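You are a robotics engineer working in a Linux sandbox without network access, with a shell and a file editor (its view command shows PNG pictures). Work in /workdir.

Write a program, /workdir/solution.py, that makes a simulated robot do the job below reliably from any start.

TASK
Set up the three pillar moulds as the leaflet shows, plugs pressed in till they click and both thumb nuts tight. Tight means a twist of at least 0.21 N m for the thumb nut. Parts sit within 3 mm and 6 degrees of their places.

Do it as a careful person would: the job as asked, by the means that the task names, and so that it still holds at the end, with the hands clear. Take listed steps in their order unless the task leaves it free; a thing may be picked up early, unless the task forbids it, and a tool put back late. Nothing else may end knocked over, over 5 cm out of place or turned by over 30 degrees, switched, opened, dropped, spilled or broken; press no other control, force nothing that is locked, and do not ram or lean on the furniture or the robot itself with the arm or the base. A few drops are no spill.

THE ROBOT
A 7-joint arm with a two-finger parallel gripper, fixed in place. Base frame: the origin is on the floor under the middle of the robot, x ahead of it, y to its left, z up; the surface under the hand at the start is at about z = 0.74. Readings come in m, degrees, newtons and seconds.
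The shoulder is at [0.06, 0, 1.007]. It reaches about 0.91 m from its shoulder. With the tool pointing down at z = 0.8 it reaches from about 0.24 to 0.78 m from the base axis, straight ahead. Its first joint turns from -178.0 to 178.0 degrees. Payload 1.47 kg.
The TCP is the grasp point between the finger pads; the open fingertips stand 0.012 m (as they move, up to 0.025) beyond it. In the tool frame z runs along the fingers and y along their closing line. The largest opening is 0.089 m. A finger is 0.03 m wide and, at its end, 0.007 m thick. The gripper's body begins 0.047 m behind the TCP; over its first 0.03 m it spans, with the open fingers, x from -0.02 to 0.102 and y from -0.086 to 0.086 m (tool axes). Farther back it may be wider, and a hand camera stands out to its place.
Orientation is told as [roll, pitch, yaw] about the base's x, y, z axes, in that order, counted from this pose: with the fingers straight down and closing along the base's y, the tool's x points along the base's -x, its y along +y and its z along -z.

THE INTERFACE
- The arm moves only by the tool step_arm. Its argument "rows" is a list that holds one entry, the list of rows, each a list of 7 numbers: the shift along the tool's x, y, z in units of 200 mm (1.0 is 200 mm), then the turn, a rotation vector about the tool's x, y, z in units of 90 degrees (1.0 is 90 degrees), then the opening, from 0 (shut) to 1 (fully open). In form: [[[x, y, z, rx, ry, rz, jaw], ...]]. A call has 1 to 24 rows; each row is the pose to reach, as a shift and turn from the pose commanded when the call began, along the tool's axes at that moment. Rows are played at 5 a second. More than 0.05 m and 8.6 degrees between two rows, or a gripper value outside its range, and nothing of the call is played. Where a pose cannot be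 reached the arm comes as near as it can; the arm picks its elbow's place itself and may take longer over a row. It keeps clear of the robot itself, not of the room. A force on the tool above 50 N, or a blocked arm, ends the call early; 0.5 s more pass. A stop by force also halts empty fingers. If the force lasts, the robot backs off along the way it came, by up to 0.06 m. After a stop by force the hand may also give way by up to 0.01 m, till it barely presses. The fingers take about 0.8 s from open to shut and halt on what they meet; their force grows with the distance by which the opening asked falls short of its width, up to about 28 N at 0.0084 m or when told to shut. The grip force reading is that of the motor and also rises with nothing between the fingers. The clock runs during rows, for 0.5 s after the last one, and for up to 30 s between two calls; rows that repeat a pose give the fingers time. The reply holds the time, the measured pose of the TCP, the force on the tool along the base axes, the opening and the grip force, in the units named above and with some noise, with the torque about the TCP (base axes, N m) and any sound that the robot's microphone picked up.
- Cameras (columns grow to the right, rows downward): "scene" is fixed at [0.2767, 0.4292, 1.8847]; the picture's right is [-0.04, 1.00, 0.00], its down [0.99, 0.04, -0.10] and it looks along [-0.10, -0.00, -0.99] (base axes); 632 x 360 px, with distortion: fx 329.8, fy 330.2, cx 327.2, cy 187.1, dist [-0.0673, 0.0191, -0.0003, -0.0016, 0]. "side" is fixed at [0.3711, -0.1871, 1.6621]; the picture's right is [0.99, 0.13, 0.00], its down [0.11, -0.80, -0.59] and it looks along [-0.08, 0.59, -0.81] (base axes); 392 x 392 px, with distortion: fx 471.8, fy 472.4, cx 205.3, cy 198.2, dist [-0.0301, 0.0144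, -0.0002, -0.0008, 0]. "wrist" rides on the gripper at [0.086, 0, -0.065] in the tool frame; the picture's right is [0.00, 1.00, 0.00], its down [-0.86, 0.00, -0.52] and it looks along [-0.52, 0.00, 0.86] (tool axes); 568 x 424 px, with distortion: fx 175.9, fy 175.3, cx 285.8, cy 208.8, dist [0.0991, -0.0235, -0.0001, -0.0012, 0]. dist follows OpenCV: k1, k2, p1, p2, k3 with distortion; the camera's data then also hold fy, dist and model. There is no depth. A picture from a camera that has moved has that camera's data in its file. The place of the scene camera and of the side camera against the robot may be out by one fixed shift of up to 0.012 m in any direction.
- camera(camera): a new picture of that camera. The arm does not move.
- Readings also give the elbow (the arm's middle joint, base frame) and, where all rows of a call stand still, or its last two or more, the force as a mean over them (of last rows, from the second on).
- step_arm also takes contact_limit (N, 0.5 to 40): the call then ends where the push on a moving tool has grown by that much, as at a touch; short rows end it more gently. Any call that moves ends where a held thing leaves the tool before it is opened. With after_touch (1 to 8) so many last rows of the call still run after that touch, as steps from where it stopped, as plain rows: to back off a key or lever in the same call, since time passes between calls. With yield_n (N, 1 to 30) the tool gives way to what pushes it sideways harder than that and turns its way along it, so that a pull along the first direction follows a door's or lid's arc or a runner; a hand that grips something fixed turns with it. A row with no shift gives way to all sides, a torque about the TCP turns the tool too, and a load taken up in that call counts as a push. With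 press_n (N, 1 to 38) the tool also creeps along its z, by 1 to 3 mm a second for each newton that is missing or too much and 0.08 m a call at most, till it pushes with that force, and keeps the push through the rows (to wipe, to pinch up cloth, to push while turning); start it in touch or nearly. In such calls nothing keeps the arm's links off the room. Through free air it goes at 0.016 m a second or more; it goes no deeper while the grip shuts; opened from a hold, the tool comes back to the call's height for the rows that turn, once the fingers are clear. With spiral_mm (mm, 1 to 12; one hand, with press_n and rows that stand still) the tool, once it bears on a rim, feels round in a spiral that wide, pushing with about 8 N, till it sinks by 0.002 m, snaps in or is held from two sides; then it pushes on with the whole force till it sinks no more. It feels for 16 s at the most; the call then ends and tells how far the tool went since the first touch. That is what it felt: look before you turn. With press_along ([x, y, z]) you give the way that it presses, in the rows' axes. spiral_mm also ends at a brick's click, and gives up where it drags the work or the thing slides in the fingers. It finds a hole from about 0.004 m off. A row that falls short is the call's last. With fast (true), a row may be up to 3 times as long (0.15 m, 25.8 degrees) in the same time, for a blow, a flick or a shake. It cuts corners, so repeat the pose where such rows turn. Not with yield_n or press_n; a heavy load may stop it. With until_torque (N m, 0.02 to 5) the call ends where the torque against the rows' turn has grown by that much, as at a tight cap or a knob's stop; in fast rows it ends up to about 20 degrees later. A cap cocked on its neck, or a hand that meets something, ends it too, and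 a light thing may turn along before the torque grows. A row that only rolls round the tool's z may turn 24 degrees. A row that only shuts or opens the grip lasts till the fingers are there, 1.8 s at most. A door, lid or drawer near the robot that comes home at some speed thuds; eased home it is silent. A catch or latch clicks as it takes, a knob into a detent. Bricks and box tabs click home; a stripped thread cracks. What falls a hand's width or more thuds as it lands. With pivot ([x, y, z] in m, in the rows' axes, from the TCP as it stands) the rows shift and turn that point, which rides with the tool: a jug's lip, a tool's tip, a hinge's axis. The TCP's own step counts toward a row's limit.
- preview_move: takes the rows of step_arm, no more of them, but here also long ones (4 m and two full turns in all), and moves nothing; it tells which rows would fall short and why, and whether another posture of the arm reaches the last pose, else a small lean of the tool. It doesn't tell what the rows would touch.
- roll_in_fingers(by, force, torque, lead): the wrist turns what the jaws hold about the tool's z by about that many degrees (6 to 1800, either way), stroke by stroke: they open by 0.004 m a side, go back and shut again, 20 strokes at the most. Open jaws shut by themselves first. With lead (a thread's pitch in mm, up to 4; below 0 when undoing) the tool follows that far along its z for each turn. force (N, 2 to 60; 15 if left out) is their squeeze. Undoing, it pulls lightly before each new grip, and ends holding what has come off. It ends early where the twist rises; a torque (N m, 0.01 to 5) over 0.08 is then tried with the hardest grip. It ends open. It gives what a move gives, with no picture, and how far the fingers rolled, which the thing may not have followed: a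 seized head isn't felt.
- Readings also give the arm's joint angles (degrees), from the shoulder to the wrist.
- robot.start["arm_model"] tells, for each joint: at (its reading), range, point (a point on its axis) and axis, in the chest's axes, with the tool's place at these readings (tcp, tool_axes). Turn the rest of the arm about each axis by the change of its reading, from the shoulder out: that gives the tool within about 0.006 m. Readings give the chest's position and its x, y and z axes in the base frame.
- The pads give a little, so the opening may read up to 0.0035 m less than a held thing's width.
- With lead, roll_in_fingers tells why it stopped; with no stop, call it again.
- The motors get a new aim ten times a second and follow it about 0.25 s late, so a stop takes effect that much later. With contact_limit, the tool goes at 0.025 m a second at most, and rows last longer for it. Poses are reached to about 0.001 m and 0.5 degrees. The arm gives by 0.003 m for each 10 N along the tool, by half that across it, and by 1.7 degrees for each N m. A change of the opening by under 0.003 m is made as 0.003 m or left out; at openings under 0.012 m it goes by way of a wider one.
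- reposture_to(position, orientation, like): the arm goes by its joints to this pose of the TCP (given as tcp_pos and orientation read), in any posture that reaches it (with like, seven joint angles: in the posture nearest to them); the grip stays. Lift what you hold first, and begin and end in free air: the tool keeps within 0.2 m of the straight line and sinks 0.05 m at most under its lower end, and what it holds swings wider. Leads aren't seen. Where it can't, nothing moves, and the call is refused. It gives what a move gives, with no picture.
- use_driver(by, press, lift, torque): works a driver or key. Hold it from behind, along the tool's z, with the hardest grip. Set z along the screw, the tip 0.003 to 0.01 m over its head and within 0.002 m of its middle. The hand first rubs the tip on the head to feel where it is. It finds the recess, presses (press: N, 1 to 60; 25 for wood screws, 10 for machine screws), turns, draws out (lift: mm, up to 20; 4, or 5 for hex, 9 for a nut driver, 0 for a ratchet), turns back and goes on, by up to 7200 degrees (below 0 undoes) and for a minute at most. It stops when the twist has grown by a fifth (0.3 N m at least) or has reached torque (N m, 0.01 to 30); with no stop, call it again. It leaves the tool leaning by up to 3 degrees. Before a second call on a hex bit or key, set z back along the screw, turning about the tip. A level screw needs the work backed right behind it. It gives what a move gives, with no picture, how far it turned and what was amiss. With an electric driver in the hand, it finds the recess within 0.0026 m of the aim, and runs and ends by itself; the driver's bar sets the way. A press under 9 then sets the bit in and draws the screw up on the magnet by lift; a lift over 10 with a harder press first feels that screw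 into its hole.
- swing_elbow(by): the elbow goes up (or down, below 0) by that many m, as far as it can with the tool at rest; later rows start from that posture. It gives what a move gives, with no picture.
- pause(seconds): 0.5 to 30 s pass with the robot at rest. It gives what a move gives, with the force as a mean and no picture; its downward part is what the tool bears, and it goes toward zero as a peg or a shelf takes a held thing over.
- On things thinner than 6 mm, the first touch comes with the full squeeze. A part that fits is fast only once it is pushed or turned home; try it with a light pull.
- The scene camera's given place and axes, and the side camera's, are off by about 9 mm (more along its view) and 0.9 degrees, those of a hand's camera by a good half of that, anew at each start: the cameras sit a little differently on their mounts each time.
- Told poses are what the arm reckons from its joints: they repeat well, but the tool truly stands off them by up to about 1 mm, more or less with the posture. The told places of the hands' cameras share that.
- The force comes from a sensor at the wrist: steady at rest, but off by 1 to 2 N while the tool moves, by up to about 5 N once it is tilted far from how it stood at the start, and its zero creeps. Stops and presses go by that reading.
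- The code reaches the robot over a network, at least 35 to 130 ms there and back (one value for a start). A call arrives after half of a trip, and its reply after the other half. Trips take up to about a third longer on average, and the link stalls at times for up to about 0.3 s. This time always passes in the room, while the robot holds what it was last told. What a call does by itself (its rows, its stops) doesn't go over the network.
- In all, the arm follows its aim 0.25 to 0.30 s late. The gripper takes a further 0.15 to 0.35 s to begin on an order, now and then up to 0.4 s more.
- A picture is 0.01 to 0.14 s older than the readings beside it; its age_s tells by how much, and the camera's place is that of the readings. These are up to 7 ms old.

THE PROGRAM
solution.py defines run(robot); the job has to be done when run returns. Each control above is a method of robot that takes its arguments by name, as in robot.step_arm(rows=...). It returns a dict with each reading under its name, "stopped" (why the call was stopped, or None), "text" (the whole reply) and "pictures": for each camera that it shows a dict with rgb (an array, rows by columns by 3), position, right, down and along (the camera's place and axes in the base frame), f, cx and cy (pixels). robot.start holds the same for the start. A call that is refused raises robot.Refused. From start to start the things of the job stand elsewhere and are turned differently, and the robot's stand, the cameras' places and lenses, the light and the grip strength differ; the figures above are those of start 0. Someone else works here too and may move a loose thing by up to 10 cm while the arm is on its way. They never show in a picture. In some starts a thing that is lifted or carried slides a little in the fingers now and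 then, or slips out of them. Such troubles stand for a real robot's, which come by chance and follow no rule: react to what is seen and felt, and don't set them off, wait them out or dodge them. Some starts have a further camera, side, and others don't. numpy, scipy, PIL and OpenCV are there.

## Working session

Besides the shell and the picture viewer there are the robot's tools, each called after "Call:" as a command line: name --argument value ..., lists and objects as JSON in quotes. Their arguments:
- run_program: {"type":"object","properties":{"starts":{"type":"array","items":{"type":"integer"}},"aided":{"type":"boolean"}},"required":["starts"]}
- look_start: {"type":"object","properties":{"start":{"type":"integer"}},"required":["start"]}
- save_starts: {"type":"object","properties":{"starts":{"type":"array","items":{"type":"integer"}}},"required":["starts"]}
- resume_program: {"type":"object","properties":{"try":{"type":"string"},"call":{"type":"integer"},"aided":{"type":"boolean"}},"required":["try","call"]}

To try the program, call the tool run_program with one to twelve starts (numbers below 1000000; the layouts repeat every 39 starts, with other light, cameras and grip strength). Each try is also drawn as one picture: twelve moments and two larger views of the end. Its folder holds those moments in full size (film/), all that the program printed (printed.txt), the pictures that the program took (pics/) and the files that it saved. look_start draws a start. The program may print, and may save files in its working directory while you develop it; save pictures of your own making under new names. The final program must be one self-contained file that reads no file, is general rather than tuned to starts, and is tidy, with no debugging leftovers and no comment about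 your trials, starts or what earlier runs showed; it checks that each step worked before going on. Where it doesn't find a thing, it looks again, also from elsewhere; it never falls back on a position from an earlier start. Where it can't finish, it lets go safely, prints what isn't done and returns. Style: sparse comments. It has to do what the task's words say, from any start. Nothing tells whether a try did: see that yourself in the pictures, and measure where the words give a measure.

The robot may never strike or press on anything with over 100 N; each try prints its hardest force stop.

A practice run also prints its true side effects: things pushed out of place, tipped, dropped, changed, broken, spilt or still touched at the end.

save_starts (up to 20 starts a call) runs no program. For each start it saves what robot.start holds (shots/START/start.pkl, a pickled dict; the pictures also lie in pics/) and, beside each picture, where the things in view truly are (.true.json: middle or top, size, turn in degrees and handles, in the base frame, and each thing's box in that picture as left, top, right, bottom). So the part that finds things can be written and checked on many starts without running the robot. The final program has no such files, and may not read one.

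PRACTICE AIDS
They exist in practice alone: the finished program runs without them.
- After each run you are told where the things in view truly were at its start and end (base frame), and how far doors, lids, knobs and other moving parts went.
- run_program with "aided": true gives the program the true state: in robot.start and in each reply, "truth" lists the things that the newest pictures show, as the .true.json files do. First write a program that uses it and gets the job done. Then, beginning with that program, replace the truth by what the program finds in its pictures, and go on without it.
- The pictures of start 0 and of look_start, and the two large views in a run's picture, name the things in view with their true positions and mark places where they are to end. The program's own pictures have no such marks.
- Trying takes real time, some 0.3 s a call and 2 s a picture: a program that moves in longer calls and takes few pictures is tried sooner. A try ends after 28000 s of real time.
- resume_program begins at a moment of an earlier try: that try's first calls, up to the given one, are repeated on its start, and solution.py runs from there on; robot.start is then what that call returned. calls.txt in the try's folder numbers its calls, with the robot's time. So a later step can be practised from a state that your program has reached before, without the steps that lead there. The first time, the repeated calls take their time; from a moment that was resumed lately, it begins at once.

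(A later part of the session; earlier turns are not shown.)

```bash
cd /workdir && cat src/d_plan.py
```

```text
# ---------------------------------------------------------------- planning

STEPS = ("plug", "tube", "bar", "nut", "pin")
SEAT_Z = {"plug": 12.0, "tube": 25.0, "bar": BAR_TOP - BAR_HEIGHT, "nut": POST_TOP, "pin": 21.0}
GRIP_Z = {"plug": 15.0, "tube": 50.0, "bar": 3.0, "nut": 4.0, "pin": 101.0}
STEEPEST_FIT = {"plug": 0, "tube": 20, "bar": 20, "nut": 0, "pin": 65}
WOBBLES = {"plug": (0, 12, -12, 24, -24), "nut": (0, 10, -10, 18, -18)}     # leans from which a part drops onto its foot
TILTS = range(-40, 61, 5)
YAWS = np.arange(-180.0, 180.0, 5.0)
PLAY = 12.0
WALL_GAP = 6.0
PASSING = 12.0
CARRY_Z, EMPTY_Z = 18.0, 150.0


@dataclass
class Grasp:
    turn: float                 # the hand's yaw and tilt against the part's
    tilt: float
    offset: np.ndarray          # the part's waist in the tool frame

    def pose(self, part, yaw=None):
        """The hand's pose with the part between the shut fingers, and turned to yaw if one is given."""
        tilt = wrap(self.tilt + part.lean * np.cos(np.radians(self.turn)))
        if part.kind == "tube":
            tilt = wrap(2 * tilt) / 2
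        pose = np.stack(np.broadcast_arrays(0.0, 0.0, 0.0, (part.yaw if yaw is None else yaw) + self.turn, tilt), -1)
        pose[..., :3] = part.waist - tool_axes(pose) @ self.offset
        return pose

    def holding(self, part, pose):
        """The part as it is held with the hand at pose."""
        return part.placed(pose[:3] + tool_axes(pose) @ self.offset, pose[3] - self.turn,
                           (pose[4] - self.tilt) * np.cos(np.radians(self.turn)))


def grasp_of(part, turn=0, tilt=0, along=0):
    """With the hand at this tilt; along is how far from the middle of the bar, or of the pads, it is held."""
    axes, tip = tool_axes([0, 0, 0, part.yaw + turn, tilt]), tip_reach(part.width)
    slant = wrap(tilt - part.lean * np.cos(np.radians(turn)))
    if part.tipped:
        return Grasp(turn, slant, np.array([along, 0, tip - 5]))
    off_middle = -np.clip(0.3 * tilt, -10, 10)
    corner = (15.5 - abs(off_middle)) * abs(axes[2, 0])
    crossing = part.at + along * heading(part.yaw) + (GRIP_Z[part.kind] + corner) * UP
    return Grasp(turn, slant, [off_middle, 0, tip] + (part.waist - crossing) @ axes)


@dataclass
class Move:
    cost: float
    part: Part
    yaw: float                  # the side from which a round part is taken
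    grasp: Grasp
    goal: Part


def cheapest(moves):
    return min(filter(None, moves), key=lambda move: move.cost, default=None)


def prism_distance(points, prism):
    side, above = beside(points, prism), points[..., 2] - prism[6]
    return np.hypot(np.maximum(side, 0), np.maximum(above, 0)) + np.minimum(np.maximum(side, above), 0)


@functools.lru_cache(None)
def hand_points(opening):
    return np.vstack(hand_pieces(opening))


def tip_height(poses, opening):
    tilt = np.radians(poses[..., 4])
    return poses[..., 2] - tip_reach(opening) * np.cos(tilt) - 15.5 * abs(np.sin(tilt))


@dataclass
class Bench:
    """What stands where, and how the hand can get at it."""
    arm: Arm
    leaflet: Leaflet
    edges: np.ndarray
    parts: list = field(default_factory=list)
    block: tuple = None
    failed: list = field(default_factory=list)      # hand poses at which a part could not be taken

    def loose(self, kind=None):
        return [part for part in self.parts if not part.seated and kind in (None, part.kind)]

    def without(self, *parts):
        return replace(self, parts=[part for part in self.parts if part not in parts])

    def plus(self, *parts):
        return replace(self, parts=self.parts + list(parts))

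    def solids(self):
        fixed = [(0, 0, 0, *BASE_HALF, 0, BASE_TOP), (0, 0, 0, 146, 11, 0, 8)]
        fixed += [(x, 0, 0, 0, 0, bore + 4, SOCKET_TOP) for x, bore in zip(SOCKET_X, SOCKET_BORE)]
        fixed += [(x, 0, 0, 0, 0, POST_RADIUS, POST_TOP) for x in POST_X]
        fixed += [(edge + side * 270, 0, 0, 130, 300, 0, 130) for edge, side in zip(self.edges[:2], (-1, 1))]
        return fixed + [part.prism for part in self.parts] + ([self.block] if self.block else [])

    def gap(self, points, enough=25.0):
        """The least distance from these points to anything but the table top."""
        least = min(enough, self.edges[3] + WALL_GAP - points[:, 1].max(), self.leaflet.distance(points).min())
        low, high = points.min(0), points.max(0)
        for shape in self.solids():
            reach = np.hypot(*shape[3:5]) + shape[5] + least
            if low[2] < shape[6] + least and (low[:2] - reach < shape[:2]).all() and (high[:2] + reach > shape[:2]).all():
                near = points[points[:, 2] < shape[6] + max(least, 1)]
                least = min(least, prism_distance(near, shape).min(initial=least))
        return least

    def clearance(self, pose, opening, load=None):
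        """The room round the hand, the forearm and a load given in the tool frame."""
        hand = hand_points(round(opening))
        points = pose[:3] + (hand if load is None else np.vstack([hand, load])) @ tool_axes(pose).T
        least = min(self.gap(points), points[:len(hand)][hand[:, 2] < -20, 2].min() - 3)
        if abs(pose[4]) > 22 and least > 0:
            arm = self.arm.posture(pose)
            links = np.vstack([np.linspace(arm.head, arm.wrist, 4), np.linspace(arm.wrist, arm.elbow, 12)])
            least = min(least, self.gap(links, 85) - 60)
        return least

    def above(self, poses, part):
        """The poses raised till the part is clear of all that stands on the table."""
        top = max([POST_TOP] + [other.top for other in self.parts])
        return poses + [0, 0, max(top + 20 - part.points[:, 2].min(), 20), 0, 0]

    def ranked(self, part, poses, costs):
        """The poses that leave room to hold the part and are within reach, cheapest first: cost, index."""
        costs = costs + self.arm.posture([poses, self.above(poses, part)]).strain.max(0)
        for pose in self.failed:
            costs = costs + 25 * ((norm(poses[:, :3] - pose[:3]) < 20) & (abs(wrap(poses[:, 3] - pose[3])) < 40))
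        queue = sorted((cost, False, k) for k, cost in enumerate(costs) if np.isfinite(cost))
        while queue:
            cost, checked, k = heapq.heappop(queue)
            if checked:
                yield cost, k
                continue
            room = self.clearance(poses[k], part.width + PLAY)
            if room > 2.5:
                heapq.heappush(queue, (cost + 0.2 * max(0, 14 - room) ** 2, True, k))

    def grasps(self, part, steepest=180, reach=100):
        """The ways to take a part, cheapest first and one for each slant in the fingers; reach limits a bar's along."""
        others = self.without(part)
        yaws = YAWS if part.round else np.array([part.yaw])
        alongs = range(-10, 11, 5) if part.tipped else range(-reach, reach + 1, 20) if part.kind == "bar" else [0]
        options = [(grasp_of(part, turn, tilt, along), 0.5 * abs(tilt) + 0.15 * abs(along))
                   for turn in ((0,) if part.round else (0, 180)) for tilt in TILTS for along in alongs]
        options = [(grasp, cost) for grasp, cost in options
                   if abs(grasp.tilt) <= steepest and tip_height(grasp.pose(part), part.width) > 1.5]
        if not options:
            return
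        poses = np.vstack([grasp.pose(part, yaws) for grasp, _ in options])
        slants = set()
        for cost, k in others.ranked(part, poses, np.repeat([cost for _, cost in options], len(yaws))):
            grasp = options[k // len(yaws)][0]
            if (grasp.turn, grasp.tilt) not in slants:
                slants.add((grasp.turn, grasp.tilt))
                yield Move(cost, part, yaws[k % len(yaws)], grasp, None)

    def can_take(self, part):
        return next(self.grasps(part), None) is not None

    def seat(self, part):
        """The part as it is to stand just after it has been put in."""
        x = {"bar": 0.0}.get(part.kind, SOCKET_X[part.size])
        if part.kind in ("nut", "pin"):
            taken = [other.at[0] for other in self.parts if other.seated and other.kind == part.kind]
            x = next(x for x in (POST_X if part.kind == "nut" else SOCKET_X) if all(abs(x - used) > 20 for used in taken))
        return replace(part, at=np.array([x, 0.0, SEAT_Z[part.kind]]), yaw=0.0, lean=0.0, seated=True)

    def before(self, kind):
        """The bench once all the steps before this one are done."""
        bench = self
        for part in self.loose():
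            if STEPS.index(part.kind) < STEPS.index(kind):
                bench = bench.without(part).plus(bench.seat(part))
        return bench

    def stroke(self, nut):
        """The hand's first and last yaw in the widest free clockwise turn of a nut on its post."""
        bench = replace(self, parts=[])
        nut = replace(nut, at=np.array([*nut.at[:2], BAR_TOP]))
        yaws = bearing(nut.at - self.arm.shoulder) + np.arange(160, -161, -10)
        free = [bench.clearance(pose, nut.width + PLAY + 4) > 6 for pose in grasp_of(nut).pose(nut, yaws)]
        turns = [(yaws[a], yaws[b]) for a in range(len(yaws)) for b in range(a, min(a + 18, len(yaws))) if all(free[a:b + 1])]
        return max(turns, key=lambda turn: turn[0] - turn[1] - 0.01 * abs(sum(turn) - 2 * yaws[16]), default=(yaws[16],) * 2)

    def fitting(self, part):
        """The cheapest move from where a part stands straight to its seat."""
        if part.tipped and part.kind != "pin":
            return None
        goal, best = self.seat(part), None
        under = {"tube": "plug", "bar": "tube", "nut": "bar", "pin": "bar"}.get(part.kind)
        others = self.without(part, *[other for other in self.parts if other.seated and other.kind == under])
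        yaws = np.zeros(1) if part.kind == "bar" else np.array(self.stroke(goal)[:1]) if part.kind == "nut" else YAWS
        for move in self.grasps(part, STEEPEST_FIT[part.kind], 40):
            if best and move.cost >= best.cost:
                break
            for cost, k in itertools.islice(others.ranked(goal, move.grasp.pose(goal, yaws), 0), 1):
                cost += move.cost + 0.5 * abs(move.grasp.tilt) * (not part.tipped)
                best = cheapest([best, replace(move, cost=cost, goal=replace(goal, yaw=yaws[k]))])
        return best

    def parking(self, part, leans):
        """The cheapest move that leaves a part at one of these leans where the next one is easy."""
        others = self.without(part)
        then = others.before(part.kind)
        left, right, front, back = self.edges
        spots = plane_grid(np.arange(left + 60, right - 59, 25), np.arange(front + 55, back - 70, 20), 0).reshape(-1, 3)
        room = np.min([beside(spots, prism) for prism in others.solids()] + [self.leaflet.distance(spots)], 0) - part.radius
        spots, costs = spots[room > 15], (0.3 * np.maximum(0, 90 - room) + 0.03 * norm(spots - part.at) + 0.1 * abs(spots[:, 1]))[room > 15]
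        for move in self.grasps(part):
            shapes = [part.resting(np.zeros(3), 0, lean) for lean in leans]
            shapes = [shape for shape in shapes if TILTS[0] - 10 <= move.grasp.pose(shape)[4] <= TILTS[-1]]
            options = list(itertools.product(shapes, YAWS[::3]))
            if not options:
                continue
            poses = np.array([move.grasp.pose(shape, yaw) for shape, yaw in options])
            drops = np.maximum(0, -tip_height(poses, part.width))
            poses[:, 2] += drops
            wobbles = np.array([0 if shape.tipped else abs(shape.lean) / 2 for shape, _ in options])
            poses = (poses[:, None] + np.pad(spots, ((0, 0), (0, 2)))).reshape(-1, 5)
            tried = []
            for cost, k in others.ranked(part, poses, np.add.outer(drops + wobbles, costs).ravel()):
                (shape, yaw), spot = options[k // len(spots)], spots[k % len(spots)]
                if any(norm(spot - old) < 60 and (shape.round or abs(wrap(yaw - old_yaw)) < 40) for old, old_yaw in tried):
                    continue
                goal = part.resting(spot, yaw, shape.lean)
                x, y, _ = goal.points.T
                if others.gap(goal.points * [1, 1, 0]) < 15 or y.min() < front + 25 or abs(x).max() > right - 15:
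                    continue
                settled = goal if goal.tipped else part.resting(spot, yaw, 0)
                if then.plus(settled).easy(settled):
                    return replace(move, goal=goal)
                tried.append((spot, yaw))
                if len(tried) > 8:
                    break
        return None

    def easy(self, part):
        """Whether a part can be fitted, or else stood up, from where it is."""
        if part.tipped and part.kind != "pin":
            return self.parking(part, WOBBLES.get(part.kind, [0])) is not None
        move = self.fitting(part)
        return move is not None and move.cost < (80 if part.tipped else 45)

    def clearing(self, part):
        """The cheapest move that makes a part easier to take."""
        move = None
        if part.kind != "pin":
            move = self.parking(part, WOBBLES.get(part.kind, [0]) if part.tipped else [0])
        if part.tipped and not move:
            move = self.parking(part, [RESTS[part.kind][0], -RESTS[part.kind][0]][:1 + part.round])
        return move

    def next_move(self):
        kind = next(kind for kind in STEPS if self.loose(kind))
        movable = [part for part in self.loose() if part.kind != "pin" or part.tipped]
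        for part in movable:
            if part.kind != kind and abs(part.at[0]) < 300 and not self.before(part.kind).can_take(part):
                move = self.clearing(part)
                if move:
                    return move
        move = cheapest(map(self.fitting, self.loose(kind)))
        if not move or move.cost > (80 if move.part.tipped else 45):
            detours = filter(None, (self.clearing(part) for part in movable if part.kind == kind))
            move = cheapest([move] + [replace(detour, cost=detour.cost + 45) for detour in detours])
        if move:
            return move
        for part in sorted(movable, key=lambda part: min(norm(part.at - other.at) for other in self.loose(kind))):
            freed = self.without(part)
            if any(freed.fitting(other) or freed.clearing(other) for other in freed.loose(kind)):
                move = self.clearing(part)
                if move:
                    return move
        raise Trouble(f"the hand finds no room to take and fit a {kind}")

    def lifted(self, pose, opening, load):
        """The pose raised till the hand and its load pass over everything. Loads are carried low."""
        points = hand_points(round(opening))[::3]
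        points = pose[:3] + (points if load is None else np.vstack([points, load])) @ tool_axes(pose).T
        lift = max(0, (EMPTY_Z if load is None else CARRY_Z) - points[:, 2].min())
        for prism in self.solids():
            low = points[points[:, 2] < prism[6] + PASSING - lift]
            if len(low) and beside(pose, prism) < 300:
                lift = max(lift, prism[6] + PASSING - low[beside(low, prism) < PASSING, 2].min(initial=np.inf))
        return raised(pose, lift)

    def route(self, start, goal, opening, load=None):
        """Poses from start to a place at or over goal, clear of everything."""
        def room(pose):
            return min(self.clearance(pose, opening, load), self.arm.posture(pose).leeway + 8)

        def steps(a, b):
            return self.arm.line(nodes[a], nodes[b], 40 if load is None else 24)

        @functools.lru_cache(None)
        def leg(a, b):
            poses = []
            for pose in steps(a, b):
                poses.append(self.lifted(pose, opening, load))
                if room(poses[-1]) < needed:
                    return np.inf, []
            return sum(1 + (pose[2] - z) / 25 * (load is not None) for pose in poses) + 1, poses

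        z = min(start[2], goal[2])
        ends = [np.array([*end[:2], z, *end[3:]]) for end in (start, goal)]
        first, last = (self.lifted(np.array(end), opening, load) for end in (start, goal))
        needed = min(PASSING - 4, room(first) - 1, room(last) - 1)
        hubs = [np.array([x, y, z, end[3], tilt]) for end in ends for y in (-15.0, -60.0)
                for x in (end[0], 0.6 * end[0] + 0.4 * self.arm.shoulder[0])
                for tilt in {round(end[4]), round(end[4]) if load is not None else 0}]
        nodes = ends + [hub for hub in hubs if self.arm.posture(hub).leeway > 0]
        queue, reached = [(0, 0, [0])], set()
        while queue:
            _, checked, path = heapq.heappop(queue)
            if path[-1] in reached:
                continue
            cost = sum(leg(a, b)[0] for a, b in zip(path, path[1:]))
            if not checked:
                if np.isfinite(cost):
                    heapq.heappush(queue, (cost + (path[-1] != 1) * len(steps(path[-1], 1)), 1, path))
            elif path[-1] == 1:
                poses = np.array([first] + [pose for a, b in zip(path, path[1:]) for pose in leg(a, b)[1]])
                poses[-1, 2] = max(poses[-1, 2], last[2])
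                apart = abs(np.subtract.outer(*[np.arange(len(poses))] * 2))
                poses[:, 2] = (poses[:, 2] - 25 * np.maximum(apart - 1, 0)).max(1)
                return [*self.arm.line(start, poses[0], 30), *poses]
            else:
                reached.add(path[-1])
                for k in set(range(len(nodes))) - reached:
                    rest = len(steps(path[-1], k)) + (k != 1) * len(steps(k, 1))
                    heapq.heappush(queue, (cost + rest, 0, path + [k]))
        raise Trouble("there is no clear way for the hand")
```

```bash
cd /workdir && cat src/e_job.py && cat src/z_dev.py
```

```text
# ---------------------------------------------------------------- the job

KIT = ([("plug", size) for size in (0, 1, 2)] + [("tube", size) for size in (2, 1, 0)]
       + [("bar", 0)] + [("nut", 0)] * 2 + [("pin", 0)] * 3)
SURE = {"plug": 0.65, "tube": 0.55, "bar": 0.5, "nut": 0.6, "pin": 0.75}
THREAD_LEAD = 1.25
TIGHT = 0.3


class Job:
    def __init__(self, robot):
        self.arm = Arm(robot)
        self.mount = np.zeros(6)
        self.bench = None
        self.held = None
        self.tight = False

    # ------------------------------------------------------------ looking

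    def look(self, margin=3):
        arm = self.arm
        view = View(arm.picture()).locate(arm.frame, self.mount)
        view.hide_hand(arm.tcp, arm.axes, arm.width, margin)
        view.balance()
        return view

    def find_base(self):
        """A rough frame from any camera; the arm steps aside while it hides the base."""
        arm = self.arm
        pictures = arm.robot.start["pictures"]
        for swing in (0, 40, -80, 120, None):
            error, frame = min((spot_base(View(picture)) for picture in pictures.values()), key=lambda found: found[0])
            if error < 45:
                return frame
            if swing is not None:
                azimuth = bearing(arm.tcp - arm.shoulder) + swing
                arm.move([*(arm.shoulder + 280 * heading(azimuth))[:2], 420, azimuth + arm.twist(arm.pose) / 2, 0])
                pictures = {camera: arm.picture(camera) for camera in pictures}
        raise Trouble("the mould base is not in sight")

    def sweep(self, shift=0.0, height=340.0, margin=3):
        """Pictures of the whole table."""
        arm = self.arm
        views = []
        for x in (np.arange(-450, 451, 150) + shift) * (1 if arm.tcp[0] < 0 else -1):
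            tilt = np.interp(norm([x, 20] - arm.shoulder[:2]), [400, 785], [10, 33])
            eye = np.array([x, 75 - 2.5 * tilt - abs(shift) / 2, height])
            pose = np.array([0, 0, 0, bearing(eye - arm.shoulder), tilt])
            pose[:3] = eye - tool_axes(pose) @ CAMERA_IN_TOOL
            while arm.slack(pose) < 20:
                pose[:3] -= 5 * heading(pose[3])
            self.travel(pose)
            views.append(self.look(margin))
        return views

    def survey(self):
        arm = self.arm
        arm.frame = self.find_base()
        x, y, z, yaw, tilt = arm.pose
        arm.move([x, min(y, -20), max(z, 330), yaw, tilt])
        side = 1 if arm.twist(arm.pose) > 0 else -1
        views = []
        for x, y, z, turn in ((40, -20, 270, 90), (60, -20, 185, 90), (0, -45, 185, 0),
                              (-60, -20, 185, -90), (-40, -20, 270, -90)):
            arm.move([side * x, y, z, 90 + side * turn, 0])
            views.append(self.look(12))
        frames = [frame for error, frame in map(spot_base, views[::4]) if error < 45] or [arm.frame]
        arm.frame = Frame((frames[0].origin + frames[-1].origin) / 2,
                          frames[0].yaw + wrap(frames[-1].yaw - frames[0].yaw) / 2)
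        arm.move(arm.pose + [0, -20, 0, 0, 0])
        views += self.sweep(margin=12)
        arm.frame, self.mount, share = calibrate(views, arm.frame)
        if share < 0.6:
            raise Trouble("the mould base could not be measured")
        for view in views:
            view.locate(arm.frame, self.mount).balance()
        leaflet = find_leaflet(views)
        self.bench = Bench(arm, leaflet, find_table(views, leaflet)[0])
        self.take_stock(views[5:])

    def take_stock(self, views=None):
        """Finds all the parts that are not in place yet."""
        bench = self.bench
        seated = [part for part in bench.parts if part.seated]
        wanted = list(KIT)
        for part in seated:
            wanted.remove((part.kind, part.size * (part.kind != "pin")))
        for shift, height in ((0, 340), (50, 300), (-50, 370)):
            views = views or self.sweep(shift, height)
            found, missing = [], []
            for kind, size in wanted:
                part = Part(kind, size, PIN_FOOT * (kind == "pin") * UP)
                score, part = spot(part, views, bench.leaflet, bench.edges, seated + found)
                if score > SURE[kind]:
                    found.append(measure(part, views)[1])
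                else:
                    missing.append(str(part))
            if not missing:
                break
            views = None
        else:
            raise Trouble("not found: " + ", ".join(missing))
        bench.parts = seated + found
        pins = np.array([pin.at for pin in bench.loose("pin")])
        if len(pins) == 3:
            row = max((a - b for a in pins for b in pins), key=norm)
            bench.block = (*pins.mean(0)[:2], bearing(row), *BLOCK_HALF, 0, BLOCK_HEIGHT)

    def sight(self, part):
        """Corrects the part's place by a new picture."""
        view = self.look()
        x, y = part.at[:2]
        score, seen = spot(part, [view], self.bench.leaflet, (x - 8, x + 8, y - 8, y + 8))
        share, seen = measure(seen, [view])
        if score < 0.35 or share < 0.4 or norm(seen.at - part.at) > 6:
            raise Trouble(f"the {part} is not where it was")
        part.at, part.yaw = seen.at, seen.yaw

    def in_hand(self):
        """The held part, where the grasp has it."""
        part, grasp = self.held
        pose = self.arm.pose
        now = replace(part, yaw=part.yaw + pose[3] - grasp.yaw)
        return replace(now, at=part.at + pose[:3] - replace(grasp, yaw=pose[3], tilt=pose[4]).pose(now)[:3])

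    def check_hold(self, directions, guesses):
        """Sees how far the held part sits off its place in the fingers along one of the directions."""
        part, grasp = self.held
        if part.kind != "pin":
            views, expected = [self.look(1)], self.in_hand()
            share, seen = max((measure(replace(expected, at=expected.at + guess * directions[0]), views, directions, (3, 2))
                               for guess in guesses), key=lambda fit: fit[0])
            if share > 0.5:
                grasp.shift = grasp.shift + (seen.at - expected.at) @ self.arm.axes * [1, 0, 1]

    # ------------------------------------------------------------ moving things

    def travel(self, goal):
        arm = self.arm
        if not self.bench:
            return arm.move(goal)
        load = (body_points(self.in_hand()) - arm.tcp) @ arm.axes if self.held else None
        arm.follow(self.bench.route(arm.pose, goal, arm.opening or arm.width, load))

    def straighten(self):
        arm = self.arm
        azimuth = bearing(-arm.shoulder)
        pose = np.array([*(arm.shoulder + 300 * heading(azimuth))[:2], 400, azimuth, 0])
        self.travel(pose)
        arm.unwind(pose)

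    def reach_down(self, pose, part):
        if self.arm.touch(pose, 5, 4) > 2:
            raise Trouble(f"something is in the way of the hand at the {part}")

    def pick(self, part, grasp):
        arm, bench = self.arm, self.bench
        turn = grasp.yaw - part.yaw
        arm.opening = part.width + PLAY
        self.travel(bench.above(grasp.pose(part), part))
        self.sight(part)
        self.reach_down(raised(grasp.pose(part), part.height - GRIP_Z[part.kind] + 25), part)
        self.sight(part)
        if part.kind == "bar":
            grasp.yaw = part.yaw + turn
        pose = grasp.pose(part)
        arm.move(raised(pose, arm.tcp[2] - pose[2] - 12))
        self.reach_down(pose, part)
        arm.grip(0)
        if abs(arm.width - part.width) > 2.5:
            raise Trouble(f"the grip missed the {part}")
        bench.parts.remove(part)
        grasp.shift = (pose[:3] - arm.tcp) @ arm.axes * [1, 0, 1]
        self.held = part, grasp
        self.check_hold([heading(grasp.yaw), heading(grasp.yaw + 90)], (0, -3, 3))

    def carry(self, goal, height):
        """Brings the held part this far over goal. Returns the hand's pose with the part at goal."""
        part, grasp = self.held
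        yaw = self.bench.release(part, grasp, goal).yaw
        self.travel(raised(replace(grasp, yaw=yaw).pose(goal), height + 8))
        self.check_hold([-UP, heading(yaw + 90)], (0, 4, 8, 12))
        pose = replace(grasp, yaw=yaw).pose(goal)
        self.arm.move(raised(pose, height), 30)
        return pose

    def let_go(self, part):
        arm = self.arm
        arm.grip(part.width + PLAY)
        self.held = None
        self.bench.parts.append(part)
        arm.move(raised(arm.pose, part.height - GRIP_Z[part.kind] + 25), 20)
        share, seen = measure(part, [self.look()], [UP, heading(arm.pose[3] + 90)], (4, 3, 2))
        if part.seated and (share < 0.4 or norm(seen.at - part.at) > 5):
            print(f"the {part} does not sit right", share, seen.at - part.at)

    def set_down(self, goal):
        pose = self.carry(goal, 10)
        if self.arm.touch(raised(pose, -6)) > 12:
            raise Trouble(f"there is no room to set the {goal} down")

    def fit_plug(self, goal):
        arm = self.arm
        pose = self.carry(goal, 15)
        if arm.touch(raised(pose, -3), 4) > 6.5:
            arm.press(30, spiral_mm=4)
        for force in (25, 38, 38):
            if "snap" not in arm.reply.get("heard", ""):
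                arm.press(force, 12)
        if "snap" not in arm.reply.get("heard", ""):
            raise Trouble(f"the {goal} does not click")

    def slide_on(self, goal, depth, force):
        arm = self.arm
        pose = self.carry(goal, depth + 8)
        for _ in range(3):
            if arm.touch(np.r_[arm.tcp[:2], pose[2] - 4, pose[3:]]) < 7:
                return
            arm.press(force, spiral_mm=4)
        raise Trouble(f"the {goal} does not go home")

    def fit_tube(self, goal):
        self.slide_on(goal, PLUG_HEIGHT - PLUG_FLANGE, 12)

    def fit_bar(self, goal):
        self.slide_on(goal, POST_TOP - SEAT_Z["bar"], 10)

    def fit_nut(self, goal):
        arm = self.arm
        arm.touch(raised(self.carry(goal, 8), -6))
        arm.press(8, spiral_mm=3)
        goal.at[2] -= 2
        if self.screw(goal, 1700, 15):
            raise Trouble("a nut binds on its post")

    def screw(self, nut, angle, force):
        """Turns a nut down by that angle, or till it is tight, and tells which."""
        arm = self.arm
        first, last = self.bench.stroke(nut)
        slips = 0
        while angle > 10:
            if arm.opening:
                arm.move(Grasp(first).pose(nut))
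            turned = arm.roll(min(angle, first - last), force, TIGHT, THREAD_LEAD)
            nut.at[2] = max(nut.at[2] - THREAD_LEAD * turned / 360, BAR_TOP)
            angle -= turned
            stop = arm.reply["stopped"] or ""
            slips += "slip" in stop
            if "torque asked" in stop or slips > 3 and float(re.search(r"([\d.]+) N m", stop)[1]) > 0.23:
                return True
            if stop and "slip" not in stop or slips > 6:
                raise Trouble(stop)
        return False

    def tighten(self, nut):
        arm = self.arm
        pose = Grasp(self.bench.stroke(nut)[0]).pose(nut)
        arm.opening = nut.width + PLAY
        self.travel(raised(pose, 25))
        self.reach_down(pose, nut)
        if not self.screw(nut, 1500, 40):
            raise Trouble("a nut does not get tight")

    def fit_pin(self, goal):
        arm = self.arm
        depth = BAR_TOP - SEAT_Z["pin"]
        pose = self.carry(goal, depth + 14)
        ahead, aside = heading(pose[3]), heading(pose[3] + 90)
        offsets = [1.2 * (i + j % 2 / 2) * ahead + j * aside for i in range(-5, 6) for j in range(-3, 4)]
        for offset in sorted(offsets, key=lambda offset: np.hypot(offset @ ahead, 2.2 * offset @ aside))[:40]:
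            aim = pose + [*offset, 0, 0]
            arm.move(np.r_[aim[:2], arm.tcp[2], aim[3:]])
            if arm.touch(raised(aim, depth - 8), 1.5, 1) < 2:
                break
            arm.move(raised(arm.pose, 3))
        else:
            raise Trouble("a pin does not find its hole")
        if arm.touch(raised(aim, -3), 3, 5) > 15:
            raise Trouble("a pin does not go home")

    def transfer(self, part, grasp, goal):
        self.pick(part, grasp)
        fit = getattr(self, "fit_" + part.kind) if goal.seated else self.set_down
        fit(goal)
        self.let_go(goal)

    def step(self):
        bench = self.bench
        if self.arm.wound:
            self.straighten()
        if self.tight or any(part.kind != "pin" for part in bench.loose()):
            return self.transfer(*bench.next_move())
        nuts = [part for part in bench.parts if part.kind == "nut"]
        for nut in (nuts[1], nuts[0], nuts[1]):
            self.tighten(nut)
        self.tight = True

    def back_off(self):
        """Puts back what is still in the fingers and lifts the empty hand."""
        arm = self.arm
        if self.held and abs(arm.width - self.held[0].width) < 3:
            part = self.held[0]
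            arm.move(raised(arm.pose, 25), 10)
            self.set_down(part)
            self.let_go(part)
        self.held = None
        arm.opening = max(arm.opening, arm.width)
        arm.move(raised(arm.pose, max(0, 190 - arm.tcp[2])))

    def work(self):
        self.survey()
        setbacks = 0
        while self.bench.loose():
            try:
                self.step()
            except Trouble as trouble:
                print(trouble)
                setbacks += 1
                self.back_off()
                if setbacks > 6:
                    raise
                self.take_stock()
        self.straighten()


def run(robot):
    job = Job(robot)
    try:
        job.work()
        print("done")
    except (Trouble, robot.Refused) as trouble:
        print("Not done:", trouble)


# ======== development wrapper (not part of the final program)
import pickle, time, traceback, re
np.set_printoptions(precision=1, suppress=True, linewidth=200)
LOG = []; TXT = open('trace.txt', 'w'); JOB = [None]; DEPTH = [0]
def note(*a): print('  ' * DEPTH[0] + ' '.join(str(x) for x in a), file=TXT, flush=True)
def short(x):
    if isinstance(x, Part): return '%s%s%s' % (x, '*' * x.seated, np.round([*x.at, x.yaw], 1))
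    if isinstance(x, Grasp): return 'G(%.0f,%.0f,%.0f c%.0f)' % (x.yaw, x.tilt, x.along, x.cost)
    if isinstance(x, (float, np.floating)): return '%.2f' % x
    if isinstance(x, (list, tuple)): return '[%d]' % len(x) if len(x) > 4 or any(isinstance(v, View) for v in x) else '(' + ' '.join(map(short, x)) + ')'
    if isinstance(x, np.ndarray): return str(x) if x.size < 10 else 'arr'
    if isinstance(x, (int, str, bool, np.bool_, type(None))): return str(x)
    return '_'
class Spy:
    def __init__(s, r): s.r = r; s.start = r.start; s.Refused = r.Refused; s.n = 0
    def __getattr__(s, name):
        def call(**k):
            s.n += 1
            rep = getattr(s.r, name)(**k); job = JOB[0]; arm = job.arm
            keep = {a: b for a, b in rep.items() if a not in ('pictures', 'text')}
            if name == 'camera':
                LOG.append((s.n, 'cam', rep['pictures'], {a: b for a, b in arm.reply.items() if a not in ('pictures', 'text', 'arm_model')}, keep, (arm.frame.origin, arm.frame.yaw, job.mount)))
                tr = [(t['name'], arm.frame.point(np.array(t['centre']) * 1000), t['tilt'], wrap(t['yaw'] - arm.frame.yaw)) for t in rep.get('truth', []) or [] if 'centre' in t and 'tilt' in t]
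                tr = sorted(tr, key=lambda t: norm(t[1] - arm.tcp + [0, 0, 25]))[:1] if job.bench else []
                note('#%d cam' % s.n, *['TRUE %s %s rel %s tilt %s yaw %.0f' % (n, p, (p - arm.tcp) @ arm.axes, t, y) for n, p, t, y in tr])
            elif 'tcp_pos' in rep:
                old = arm.reply; arm.reply = rep
                odd = {re.sub('the tool ', '', a)[:24]: b for a, b in keep.items() if a not in ('time_s', 'tcp_pos', 'orientation', 'contact_force', 'wrist_torque', 'grip_width', 'gripper_force', 'joint angles', 'elbow', 'chest position', 'chest axes', 'stopped', 'mean force', 'truth') and not a.startswith(('stopped in row', 'joints allow'))}
                opts = {a: b for a, b in k.items() if a not in ('rows', 'press_along', 'position', 'orientation', 'like')}
                line = '#%d t%.0f %s %s p%s w%.1f F%s' % (s.n, rep['time_s'], name[:4], opts or '', arm.pose, arm.width, np.array(rep['contact_force']))
                if name != 'step_arm': line += ' T%.2f' % rep['wrist_torque'][2]
                line += ' q%s' % np.round(rep['joint angles']).astype(int)[[0, 2, 4, 6]]
                stop = re.sub('stopped in row |; the commanded.*', '', rep['stopped'] or '').replace('the force on the tool changed by as much as was asked', 'TOUCH')[:110]
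                note(('!' if opts or odd or stop or name != 'step_arm' else '.') + line, stop, str(odd)[:260] if odd else '')
                LOG.append((s.n, name, opts, keep)); arm.reply = old
            return rep
        return call
def traced(owner, name, enter=True):
    f = getattr(owner, name) if owner else globals()[name]
    def g(*a, **k):
        if enter: note('>', name, *[short(x) for x in a[1:]]); DEPTH[0] += 1
        try: r = f(*a, **k)
        except Trouble as t:
            if not hasattr(t, 'told'): t.told = 1; note('TROUBLE', t)
            raise
        finally: DEPTH[0] -= enter
        if not enter: note('=', name, short(r))
        return r
    setattr(owner, name, g) if owner else globals().__setitem__(name, g)
for n in list(vars(Job)):
    if callable(getattr(Job, n)) and n not in ('__init__', 'look', 'work', 'approach', 'travel'): traced(Job, n)
for n in ('spot', 'measure', 'calibrate', 'find_table'): traced(None, n, False)
_init = Job.__init__
def _new(self, robot): _init(self, robot); JOB[0] = self
Job.__init__ = _new
_run = run
def run(robot):
    t = time.process_time()
    try: _run(Spy(robot))
    except Exception: print(traceback.format_exc()[-700:])
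    job = JOB[0]; b = job.bench
    if b: note('leaflet', b.leaflet, 'edges', b.edges, 'shoulder', job.arm.shoulder, 'mount', job.mount)
    pickle.dump((LOG, b and (b.leaflet.at, b.leaflet.yaw, b.edges, b.block, [vars(p) for p in b.parts])), open('log.pkl', 'wb'))
    print('t %.0f cpu %.0f' % (job.arm.reply['time_s'], time.process_time() - t))
```

```bash
cd /workdir && cat dev.py && cat t3.py && cat t12.py && cat t8.py && cat src/x_drop.py
```

```text
import pickle,glob,os,sys,time,re
import numpy as np, cv2
from mont import mont
np.set_printoptions(precision=2,suppress=True,linewidth=170)
def build():
    src=''.join(open(f).read() for f in sorted(glob.glob('/workdir/src/[a-w]_*.py')))
    open('/workdir/sol.py','w').write(src)
build()
import sol as S
from ls2 import truth
def survey(s):
    f=sorted(glob.glob(f'runs/*_start{s}/log.pkl'))[0]
    o,y,L=pickle.load(open(f,'rb'))
    return S.Frame(o,y),L
def draw(v,P,sc=2,col=(0,255,255),im=None,px=False):
    if im is None: im=cv2.resize(v.lens['rgb'][...,::-1],None,fx=sc,fy=sc,interpolation=cv2.INTER_CUBIC)
    for u in (P if px else v.project(P)).reshape(-1,2):
        if abs(u).max()<2000: cv2.circle(im,(int((u[0]+.5)*sc),int((u[1]+.5)*sc)),1,col,-1)
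    return im
def tool(r,frame):
    a=S.Arm.__new__(S.Arm); a.reply=r; a.frame=frame
    return a.tcp,a.axes,a.width
def load(s):
    fr,L=survey(s)
    L=[l for l in L if l[0] in('base','survey')]
    V=[S.View(c) for t_,k,c,r in L]
    a,b=S.spot_base(V[0])[1],S.spot_base(V[4])[1]
    fr=S.Frame((a.origin+b.origin)/2,(a.yaw+b.yaw)/2)
    for v,l in zip(V,L): v.locate(fr).hide_hand(*tool(l[3],fr),12)
    f,m,sh=S.calibrate(V,fr)
    for v,l in zip(V,L): v.free[:]=1; v.locate(f,m).hide_hand(*tool(l[3],f))
    return f,m,sh,V,L
def true_parts(s,f):
    out={}
    for t in truth(s%39):
        n=t['name']; p=f.point(np.array(t['centre'])*1000); y=S.wrap(t['yaw']-f.yaw)
        if 'plug' in n: k='plug%d'%int(np.argmin(abs(np.array([38,46,54])-1000*max(t['size'][:2]))))
        elif 'tube' in n: k='tube%d'%['slim','medium','wide'].index(n.split()[0])
        elif n in('thumb nut','wick pin','wick bar','pin block'): k=n.split()[1]
        elif n=='mould leaflet': k='leaflet'
        else: continue
        out.setdefault(k,[]).append((p,y))
    return out
import functools
def cached(s):
    fn=f'cache/{s}.pkl'
    if not os.path.exists(fn):
        f,m,sh,V,L=load(s); os.makedirs('cache',exist_ok=True); pickle.dump((f.origin,f.yaw,m),open(fn,'wb'))
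    o,y,m=pickle.load(open(fn,'rb')); f=S.Frame(o,y)
    L=[l for l in survey(s)[1] if l[0] in('base','survey')]
    V=[S.View(l[2]).locate(f,m) for l in L]
    for v,l in zip(V,L): v.hide_hand(*tool(l[3],f)); v.balance()
    return f,m,V,L
COL=[(0,200,255),(0,0,255),(255,80,0),(0,90,160),(0,160,0),(255,0,255),(0,0,0),(160,160,0),(120,120,255),(255,180,120),(120,120,120),(0,255,0),(128,0,128)]
def scatter(D,fx,xr,yr,size=800):
    im=np.full((size,size,3),255,np.uint8)
    px=lambda x,y:(int((x-xr[0])/(xr[1]-xr[0])*size),int(size-(y-yr[0])/(yr[1]-yr[0])*size))
    for r,ax in ((xr,0),(yr,1)):
        st=10**np.floor(np.log10((r[1]-r[0])/3))
        for g in np.arange(np.ceil(r[0]/st)*st,r[1],st):
            a,b=(px(g,yr[0]),px(g,yr[1])) if ax==0 else (px(xr[0],g),px(xr[1],g))
            cv2.line(im,a,b,(220,220,220)); cv2.putText(im,'%.2g'%(g if abs(g)>1e-9 else 0),(a[0]+2,a[1]-3),0,.4,(0,0,0))
    for i,(k,a) in enumerate(D.items()):
        for x,y in zip(*fx(a)): cv2.circle(im,px(x,y),1,COL[i%13],-1)
        cv2.putText(im,k,(size-80,20+16*i),0,.55,COL[i%13],2)
    return im
class Run:
    def __init__(s,name):
        s.log,s.bench=pickle.load(open(f'runs/{name}/log.pkl','rb'))
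        s.cams={l[0]:l for l in s.log if l[1]=='cam'}
        o,y,s.mount=list(s.cams.values())[-1][5]; s.frame=S.Frame(o,y)
        if s.bench: s.leaflet=S.Leaflet(s.bench[0],s.bench[1]); s.edges=s.bench[2]
    def view(s,n,margin=3):
        l=s.cams[n]; v=S.View(l[2]['wrist']).locate(s.frame,s.mount); v.tool=tool(l[3],s.frame); v.hide_hand(*v.tool,margin); v.balance(); v.n=n
        v.truth=[(t['name'],s.frame.point(np.array(t['centre'])*1000),t) for t in l[4].get('truth',[]) if 'centre' in t]
        return v
def crop(v,at,outlines=(),half=45,sc=5,reach=None):
    c=v.project(np.array(at,float)); x0,y0=int(c[0]-half),int(c[1]-half)
    M=np.array([[sc,0,-sc*(x0-.5)-.5],[0,sc,-sc*(y0-.5)-.5]]); im=cv2.warpAffine(v.lens['rgb'][...,::-1].copy(),M,(2*half*sc,2*half*sc),flags=cv2.INTER_CUBIC)
    for k,o in enumerate(outlines):
        o=o[o[:,9:].any(1)] if o.shape[1]>3 else o
        for u in v.project(o[:,:3]): cv2.circle(im,tuple(np.int32(np.round(M@[*u,1]))),1,[(0,255,0),(255,0,255),(255,255,0)][k%3],-1)
    return im
def true_part(R,t):
    name,c,d=t; kind=name.split()[-1]
    if kind not in S.STEPS: return None
    w=d['size'][0]*1000
    p=S.Part(kind,int(round((w-{'plug':38,'tube':36}.get(kind,w))/8)),c,S.wrap(d['yaw']-R.frame.yaw)); p.at=c-[0,0,p.height/2]
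    if abs(p.at[2])<1.5: p.at[2]=0
    p.tilt=d['tilt']
    return p
def nearest(R,v):
    return min([p for p in (true_part(R,t) for t in v.truth) if p],key=lambda p:S.norm(p.at+[0,0,S.GRIP_Z[p.kind]+25]-v.tool[0]))
from dev import *
B=pickle.load(open('bases.pkl','rb'))
def bench(s):
    class R: start=pickle.load(open(f'shots/{s}/start.pkl','rb'))
    arm=S.Arm(R); logs=[l for l in sorted(glob.glob(f'runs/*_start*/log.pkl')) if int(re.search(r'start(\d+)',l)[1])==s and l[5:8]>'013']
    fn=f'cache/b{s}.pkl'
    if logs and not os.path.exists(fn):
        r=Run(logs[-1].split('/')[1]+'/'[:0])
        if r.bench: pickle.dump((r.frame.origin,r.frame.yaw,r.leaflet.at,r.leaflet.yaw),open(fn,'wb'))
    lf=None
    if os.path.exists(fn): o,y,la,ly=pickle.load(open(fn,'rb')); f=S.Frame(o,y); lf=S.Leaflet(la,ly)
    elif glob.glob(f'runs/011_start{s}/log.pkl'): f,m,V,L=cached(s); lf=S.find_leaflet(V); pickle.dump((f.origin,f.yaw,lf.at,lf.yaw),open(fn,'wb'))
    else: o,yaw=B[s]; f=S.Frame(np.array([o[0]*1000,o[1]*1000,740]),np.round(np.degrees(yaw)/45)*45-90)
    arm.frame=f; T=true_parts(s,f)
    if lf is None:
        lf=S.Leaflet(np.array([0,110.,0]),0)
        for p,y in T.get('leaflet',[]): lf=S.Leaflet((p-47.5*S.heading(y+90))*[1,1,0],y)
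    parts=[S.Part(k.rstrip('012'),int(k[-1]) if k[-1] in '012' else 0,p*[1,1,0]+[0,0,8*(k=='pin')],y if k=='bar' else 0) for k,l in T.items() if k not in('leaflet','block') for p,y in l]
    P=np.array([p.at for p in parts if p.kind=='pin']); d=max([a-b for a in P for b in P],key=S.norm)
    return S.Bench(arm,lf,np.array([-485,485,-114,max(207,max(p.at[1]+p.radius+1 for p in parts))]),parts,(*P.mean(0)[:2],S.bearing(d),65,25,0,40))
H={'plug':23,'tube':27,'bar':39,'nut':16,'pin':120}
def simulate(b,verbose=False):
    out=[]; pose=np.array([0,-20,300,90,0.]); pose[3]=S.bearing(pose[:3]-b.arm.shoulder)
    try:
        for _ in range(25):
            if not b.loose(): break
            m=b.next_move(); part,g,goal=m.part,m.grasp,m.goal
            if part.round: part.yaw=m.yaw
            P=g.pose(part); Q=g.pose(goal); C=S.raised(Q,H[part.kind] if goal.seated else 18)
            if verbose or not goal.seated or m.cost>25: out.append('%s%d%s %d/%d>%d/%d:%d'%(part.kind[:2],part.size,'' if goal.seated else '*(%d,%d,l%d)'%(*goal.at[:2],goal.lean),P[3],P[4],Q[3],Q[4],m.cost))
            b.route(pose,b.above(P,part),part.width+12); load=(part.points-P[:3])@S.tool_axes(P)
            w=np.array(b.without(part).route(P,C,part.width,load)); pose=C
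            assert S.norm(np.diff(w[:,:3],axis=0)).max()<49.5
            if goal.seated and goal.kind=='nut': goal.at[2]=120
            if not goal.seated and not goal.tipped: goal=goal.resting(goal.waist,goal.yaw,0)
            b=b.without(part).plus(goal)
    except S.Trouble as e: out.append('FAIL '+str(e)[:28]+str([(str(p),p.at[:2].round().tolist(),p.lean,round(p.yaw)) for p in sorted(b.loose(),key=lambda p:S.STEPS.index(p.kind))][:2]))
    return '|'.join(out)
if __name__=='__main__':
  for s in map(int,sys.argv[1:]):
    t=time.time(); r=simulate(bench(s)); print(s,r,'%.0fs'%(time.time()-t),flush=True)
from t10 import *
for name in ('019_start14','019_start18'):
    R=Run(name); txt=open(f'runs/{name}/trace.txt').read().split('SWEEP')[1].split('CLOSE')[0]
    V=[R.view(int(n)) for n in re.findall(r'#(\d+) cam',txt)]; T={}
    for n in [k for k in R.cams if k>=V[0].n]:
        for t in R.view(n).truth: T[t[0],tuple((t[1]/6).round())]=t
    T=list(T.values())
    class Rb: start=pickle.load(open('shots/14/start.pkl','rb'))
    b=S.Bench(S.Arm(Rb),R.leaflet,R.edges)
    def part_of(t):
        p=true_part(R,t)
        if p is None: return S.Part('block',0,t[1]*[1,1,0],S.wrap(t[2]['yaw']-R.frame.yaw)) if 'block' in t[0] else None
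        return p
    for t in T:
        p=part_of(t)
        if not p or t[2].get('tilt',0)<20 or t[1][2]<0 or p.kind=='block': continue
        oth=[q.prism if getattr(q,'tilt',0)<20 or q.tilt>170 else (*u[1][:2],0,0,0,{'tube':45,'pin':70}.get(q.kind,25),0) for u in T if S.norm(u[1]-t[1])>8 and (q:=part_of(u)) and not(q.kind=='pin'==p.kind and q.tilt>20)]
        t0=time.time(); pl=S.spot_tipped(p,V,R.leaflet,R.edges,b.solids()[(p.kind in S.WOBBLES)*5:]+oth)
        up=S.spot(S.Part(p.kind,p.size,8.*(p.kind=='pin')*S.UP),V,R.leaflet,S.around(S.replace(p,at=t[1]),50))[0]
        print(p,t[2]['tilt'],t[1].round(),'off %.0f'%S.norm((pl-t[1])[:2]),'upright score %.2f'%up,'%.1fs'%(time.time()-t0))
from dev import *
def rbench(name):
    R=Run(name); s=int(name.split('start')[1])
    class Rb: start=pickle.load(open(f'shots/{s%39}/start.pkl','rb'))
    arm=S.Arm(Rb); arm.frame=R.frame
    return S.Bench(arm,R.leaflet,R.edges,[S.Part(**p) for p in R.bench[4]],R.bench[3])
def plan(b,sc=1.0):
    im=np.full((int(420*sc),int(1060*sc),3),255,np.uint8); px=lambda p:np.int32(np.stack([(p[...,0]+530)*sc,(260-p[...,1])*sc],-1))
    l,r,f,k=b.edges; cv2.polylines(im,[px(np.array([[l,f],[r,f],[r,k],[l,k]]))],True,(150,150,150))
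    g=S.plane_grid(np.arange(-530,530,1/sc),260-np.arange(0,420,1/sc),0)[:im.shape[0],:im.shape[1]]
    for p in b.solids()[:7]+b.solids()[9:]: im[S.beside(g,p)<0]=(200,200-int(p[6]),200-int(p[6]))
    cv2.polylines(im,[px(b.leaflet.face([-210,210],[0,300]).reshape(-1,3)[[0,1,3,2]])],True,(0,0,255))
    for p in b.loose(): cv2.putText(im,p.kind[:2]+str(p.size),tuple(px(p.at)),0,.4,(0,0,0))
    return im
if __name__=='__main__':
    ims=[]
    for s,kind in ((4,'bar'),(17,'nut'),(29,'nut'),(35,'plug')):
        b=rbench(f'018_start{s}'); ims.append(plan(b,.6)); print(s,'shoulder',b.arm.shoulder)
        for p in b.loose(kind):
            print(' ',p,p.at,p.yaw,'dist',S.norm((p.at-b.arm.shoulder)[:2]).round(),[(round(g.yaw),g.tilt,g.along,round(g.cost)) for g in b.grasps(p,S.TILTS)])
    cv2.imwrite('o.png',np.vstack([np.hstack(ims[:2]),np.hstack(ims[2:])]))

def _work(self):
    self.survey(); arm, bench = self.arm, self.bench
    rng = np.random.default_rng(int(abs(arm.shoulder[0]) * 10))
    todo = [p for p in bench.loose() if p.kind in ('plug', 'nut')] + bench.loose('tube') + bench.loose('pin')[:2]
    for part in todo:
        g = next(bench.grasps(part, (0, 10, 20)), None)
        if not g: continue
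        try:
            if arm.wound: self.straighten()
            self.pick(part, g)
            x = np.clip(part.at[0], -380, 380) if abs(part.at[0]) > 230 else 260 * np.sign(part.at[0])
            if part.kind == 'pin': x = 420
            goal = np.array([x, 30, {'pin': 190, 'tube': 170}.get(part.kind, 120), 0, 0.]); goal[3] = bearing(goal[:3] - arm.shoulder)
            self.travel(goal); goal = arm.pose; goal[4] = rng.uniform(35, 60); arm.move(goal)
            arm.grip(80)
        except Trouble as t: print(t)
        self.held = None; arm.opening = 60; arm.move(raised(arm.pose, max(0, 220 - arm.tcp[2])))
    arm.opening = 40; note('SWEEP'); seen = {}
    _look = self.look
    def look(m=3):
        v = _look(m)
        for t in LOG[-1][4].get('truth', []):
            if t['name'].split()[-1] in STEPS and t.get('tilt', 0) > 10: seen[t['name'], tuple(np.round(t['centre'], 2))] = t
        return v
    self.look = look; self.sweep(); self.look = _look
    for t in list(seen.values()):
        c = arm.frame.point(np.array(t['centre']) * 1000); note('CLOSE', t['name'], c, t['tilt'], wrap(t['yaw'] - arm.frame.yaw)); print(t['name'], t['tilt'], end='; ')
        for turn in (-75, 0, 75):
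            pose = np.array([c[0], min(c[1], 110), 160, bearing(c - arm.shoulder) + turn, 0.])
            while arm.slack(pose) < 20 or bench.clearance(pose, 40) < 12 and pose[1] > -60: pose[:3] -= 5 * unit((pose[:3] - arm.shoulder) * [1, 1, 0])
            try: self.travel(pose); self.look()
            except Trouble as e: note('skip', e)
Job.work = _work
```

```bash
cd /workdir && grep -n "BAR_HALF\|BLOCK_HALF\|BLOCK_HEIGHT\|\.block\|block:" src/[a-e]*.py; ls runs | tail -40; cat pr.sh
```

```text
src/c_things.py:9:BAR_HALF, BAR_HEIGHT, BAR_TOP = (125.0, 9.0), 14.0, 119.0
src/c_things.py:12:BLOCK_HALF, BLOCK_HEIGHT = (65.0, 25.0), 40.0
src/c_things.py:37:                "bar": [(BAR_HALF[1], 0, BAR_HEIGHT)],
src/c_things.py:75:            ends = (-BAR_HALF[0], BAR_HALF[0], -BAR_HALF[1], BAR_HALF[1])
src/c_things.py:85:            extent = (*BAR_HALF, 0) if self.kind == "bar" else (0, 0, self.radius)
src/d_plan.py:85:    block: tuple = None
src/d_plan.py:102:        return fixed + [part.prism for part in self.parts] + ([self.block] if self.block else [])
src/e_job.py:108:            bench.block = (*pins.mean(0)[:2], bearing(row), *BLOCK_HALF, 0, BLOCK_HEIGHT)
011_start36
012_start9
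013_start9
014_start0
014_start21
014_start9
015_start0
015_start1
015_start2
015_start3
015_start5
015_start9
016_start3
017_start0
017_start1
017_start10
017_start11
017_start12
017_start2
017_start3
017_start5
017_start7
017_start8
018_start13
018_start14
018_start15
018_start16
018_start17
018_start18
018_start29
018_start30
018_start35
018_start4
018_start6
018_start9
019_start1
019_start14
019_start18
019_start9
x020
#!/bin/bash
# print a run's log, shortened
sed -e "s/; the commanded pose[^'\"]*\(row's line, as far along as the tool got\|measured one\)//g" -e "s/[{,] \?'stopped in row [0-9]*': [^}]*//" -e "s/stop None //" -e 's/stopped in row//' -e 's/the force on the tool changed by as much as was asked/TOUCH/' -e "s/ q \[[^]]*\]//" $1/printed.txt | cut -c1-${2:-330}
```

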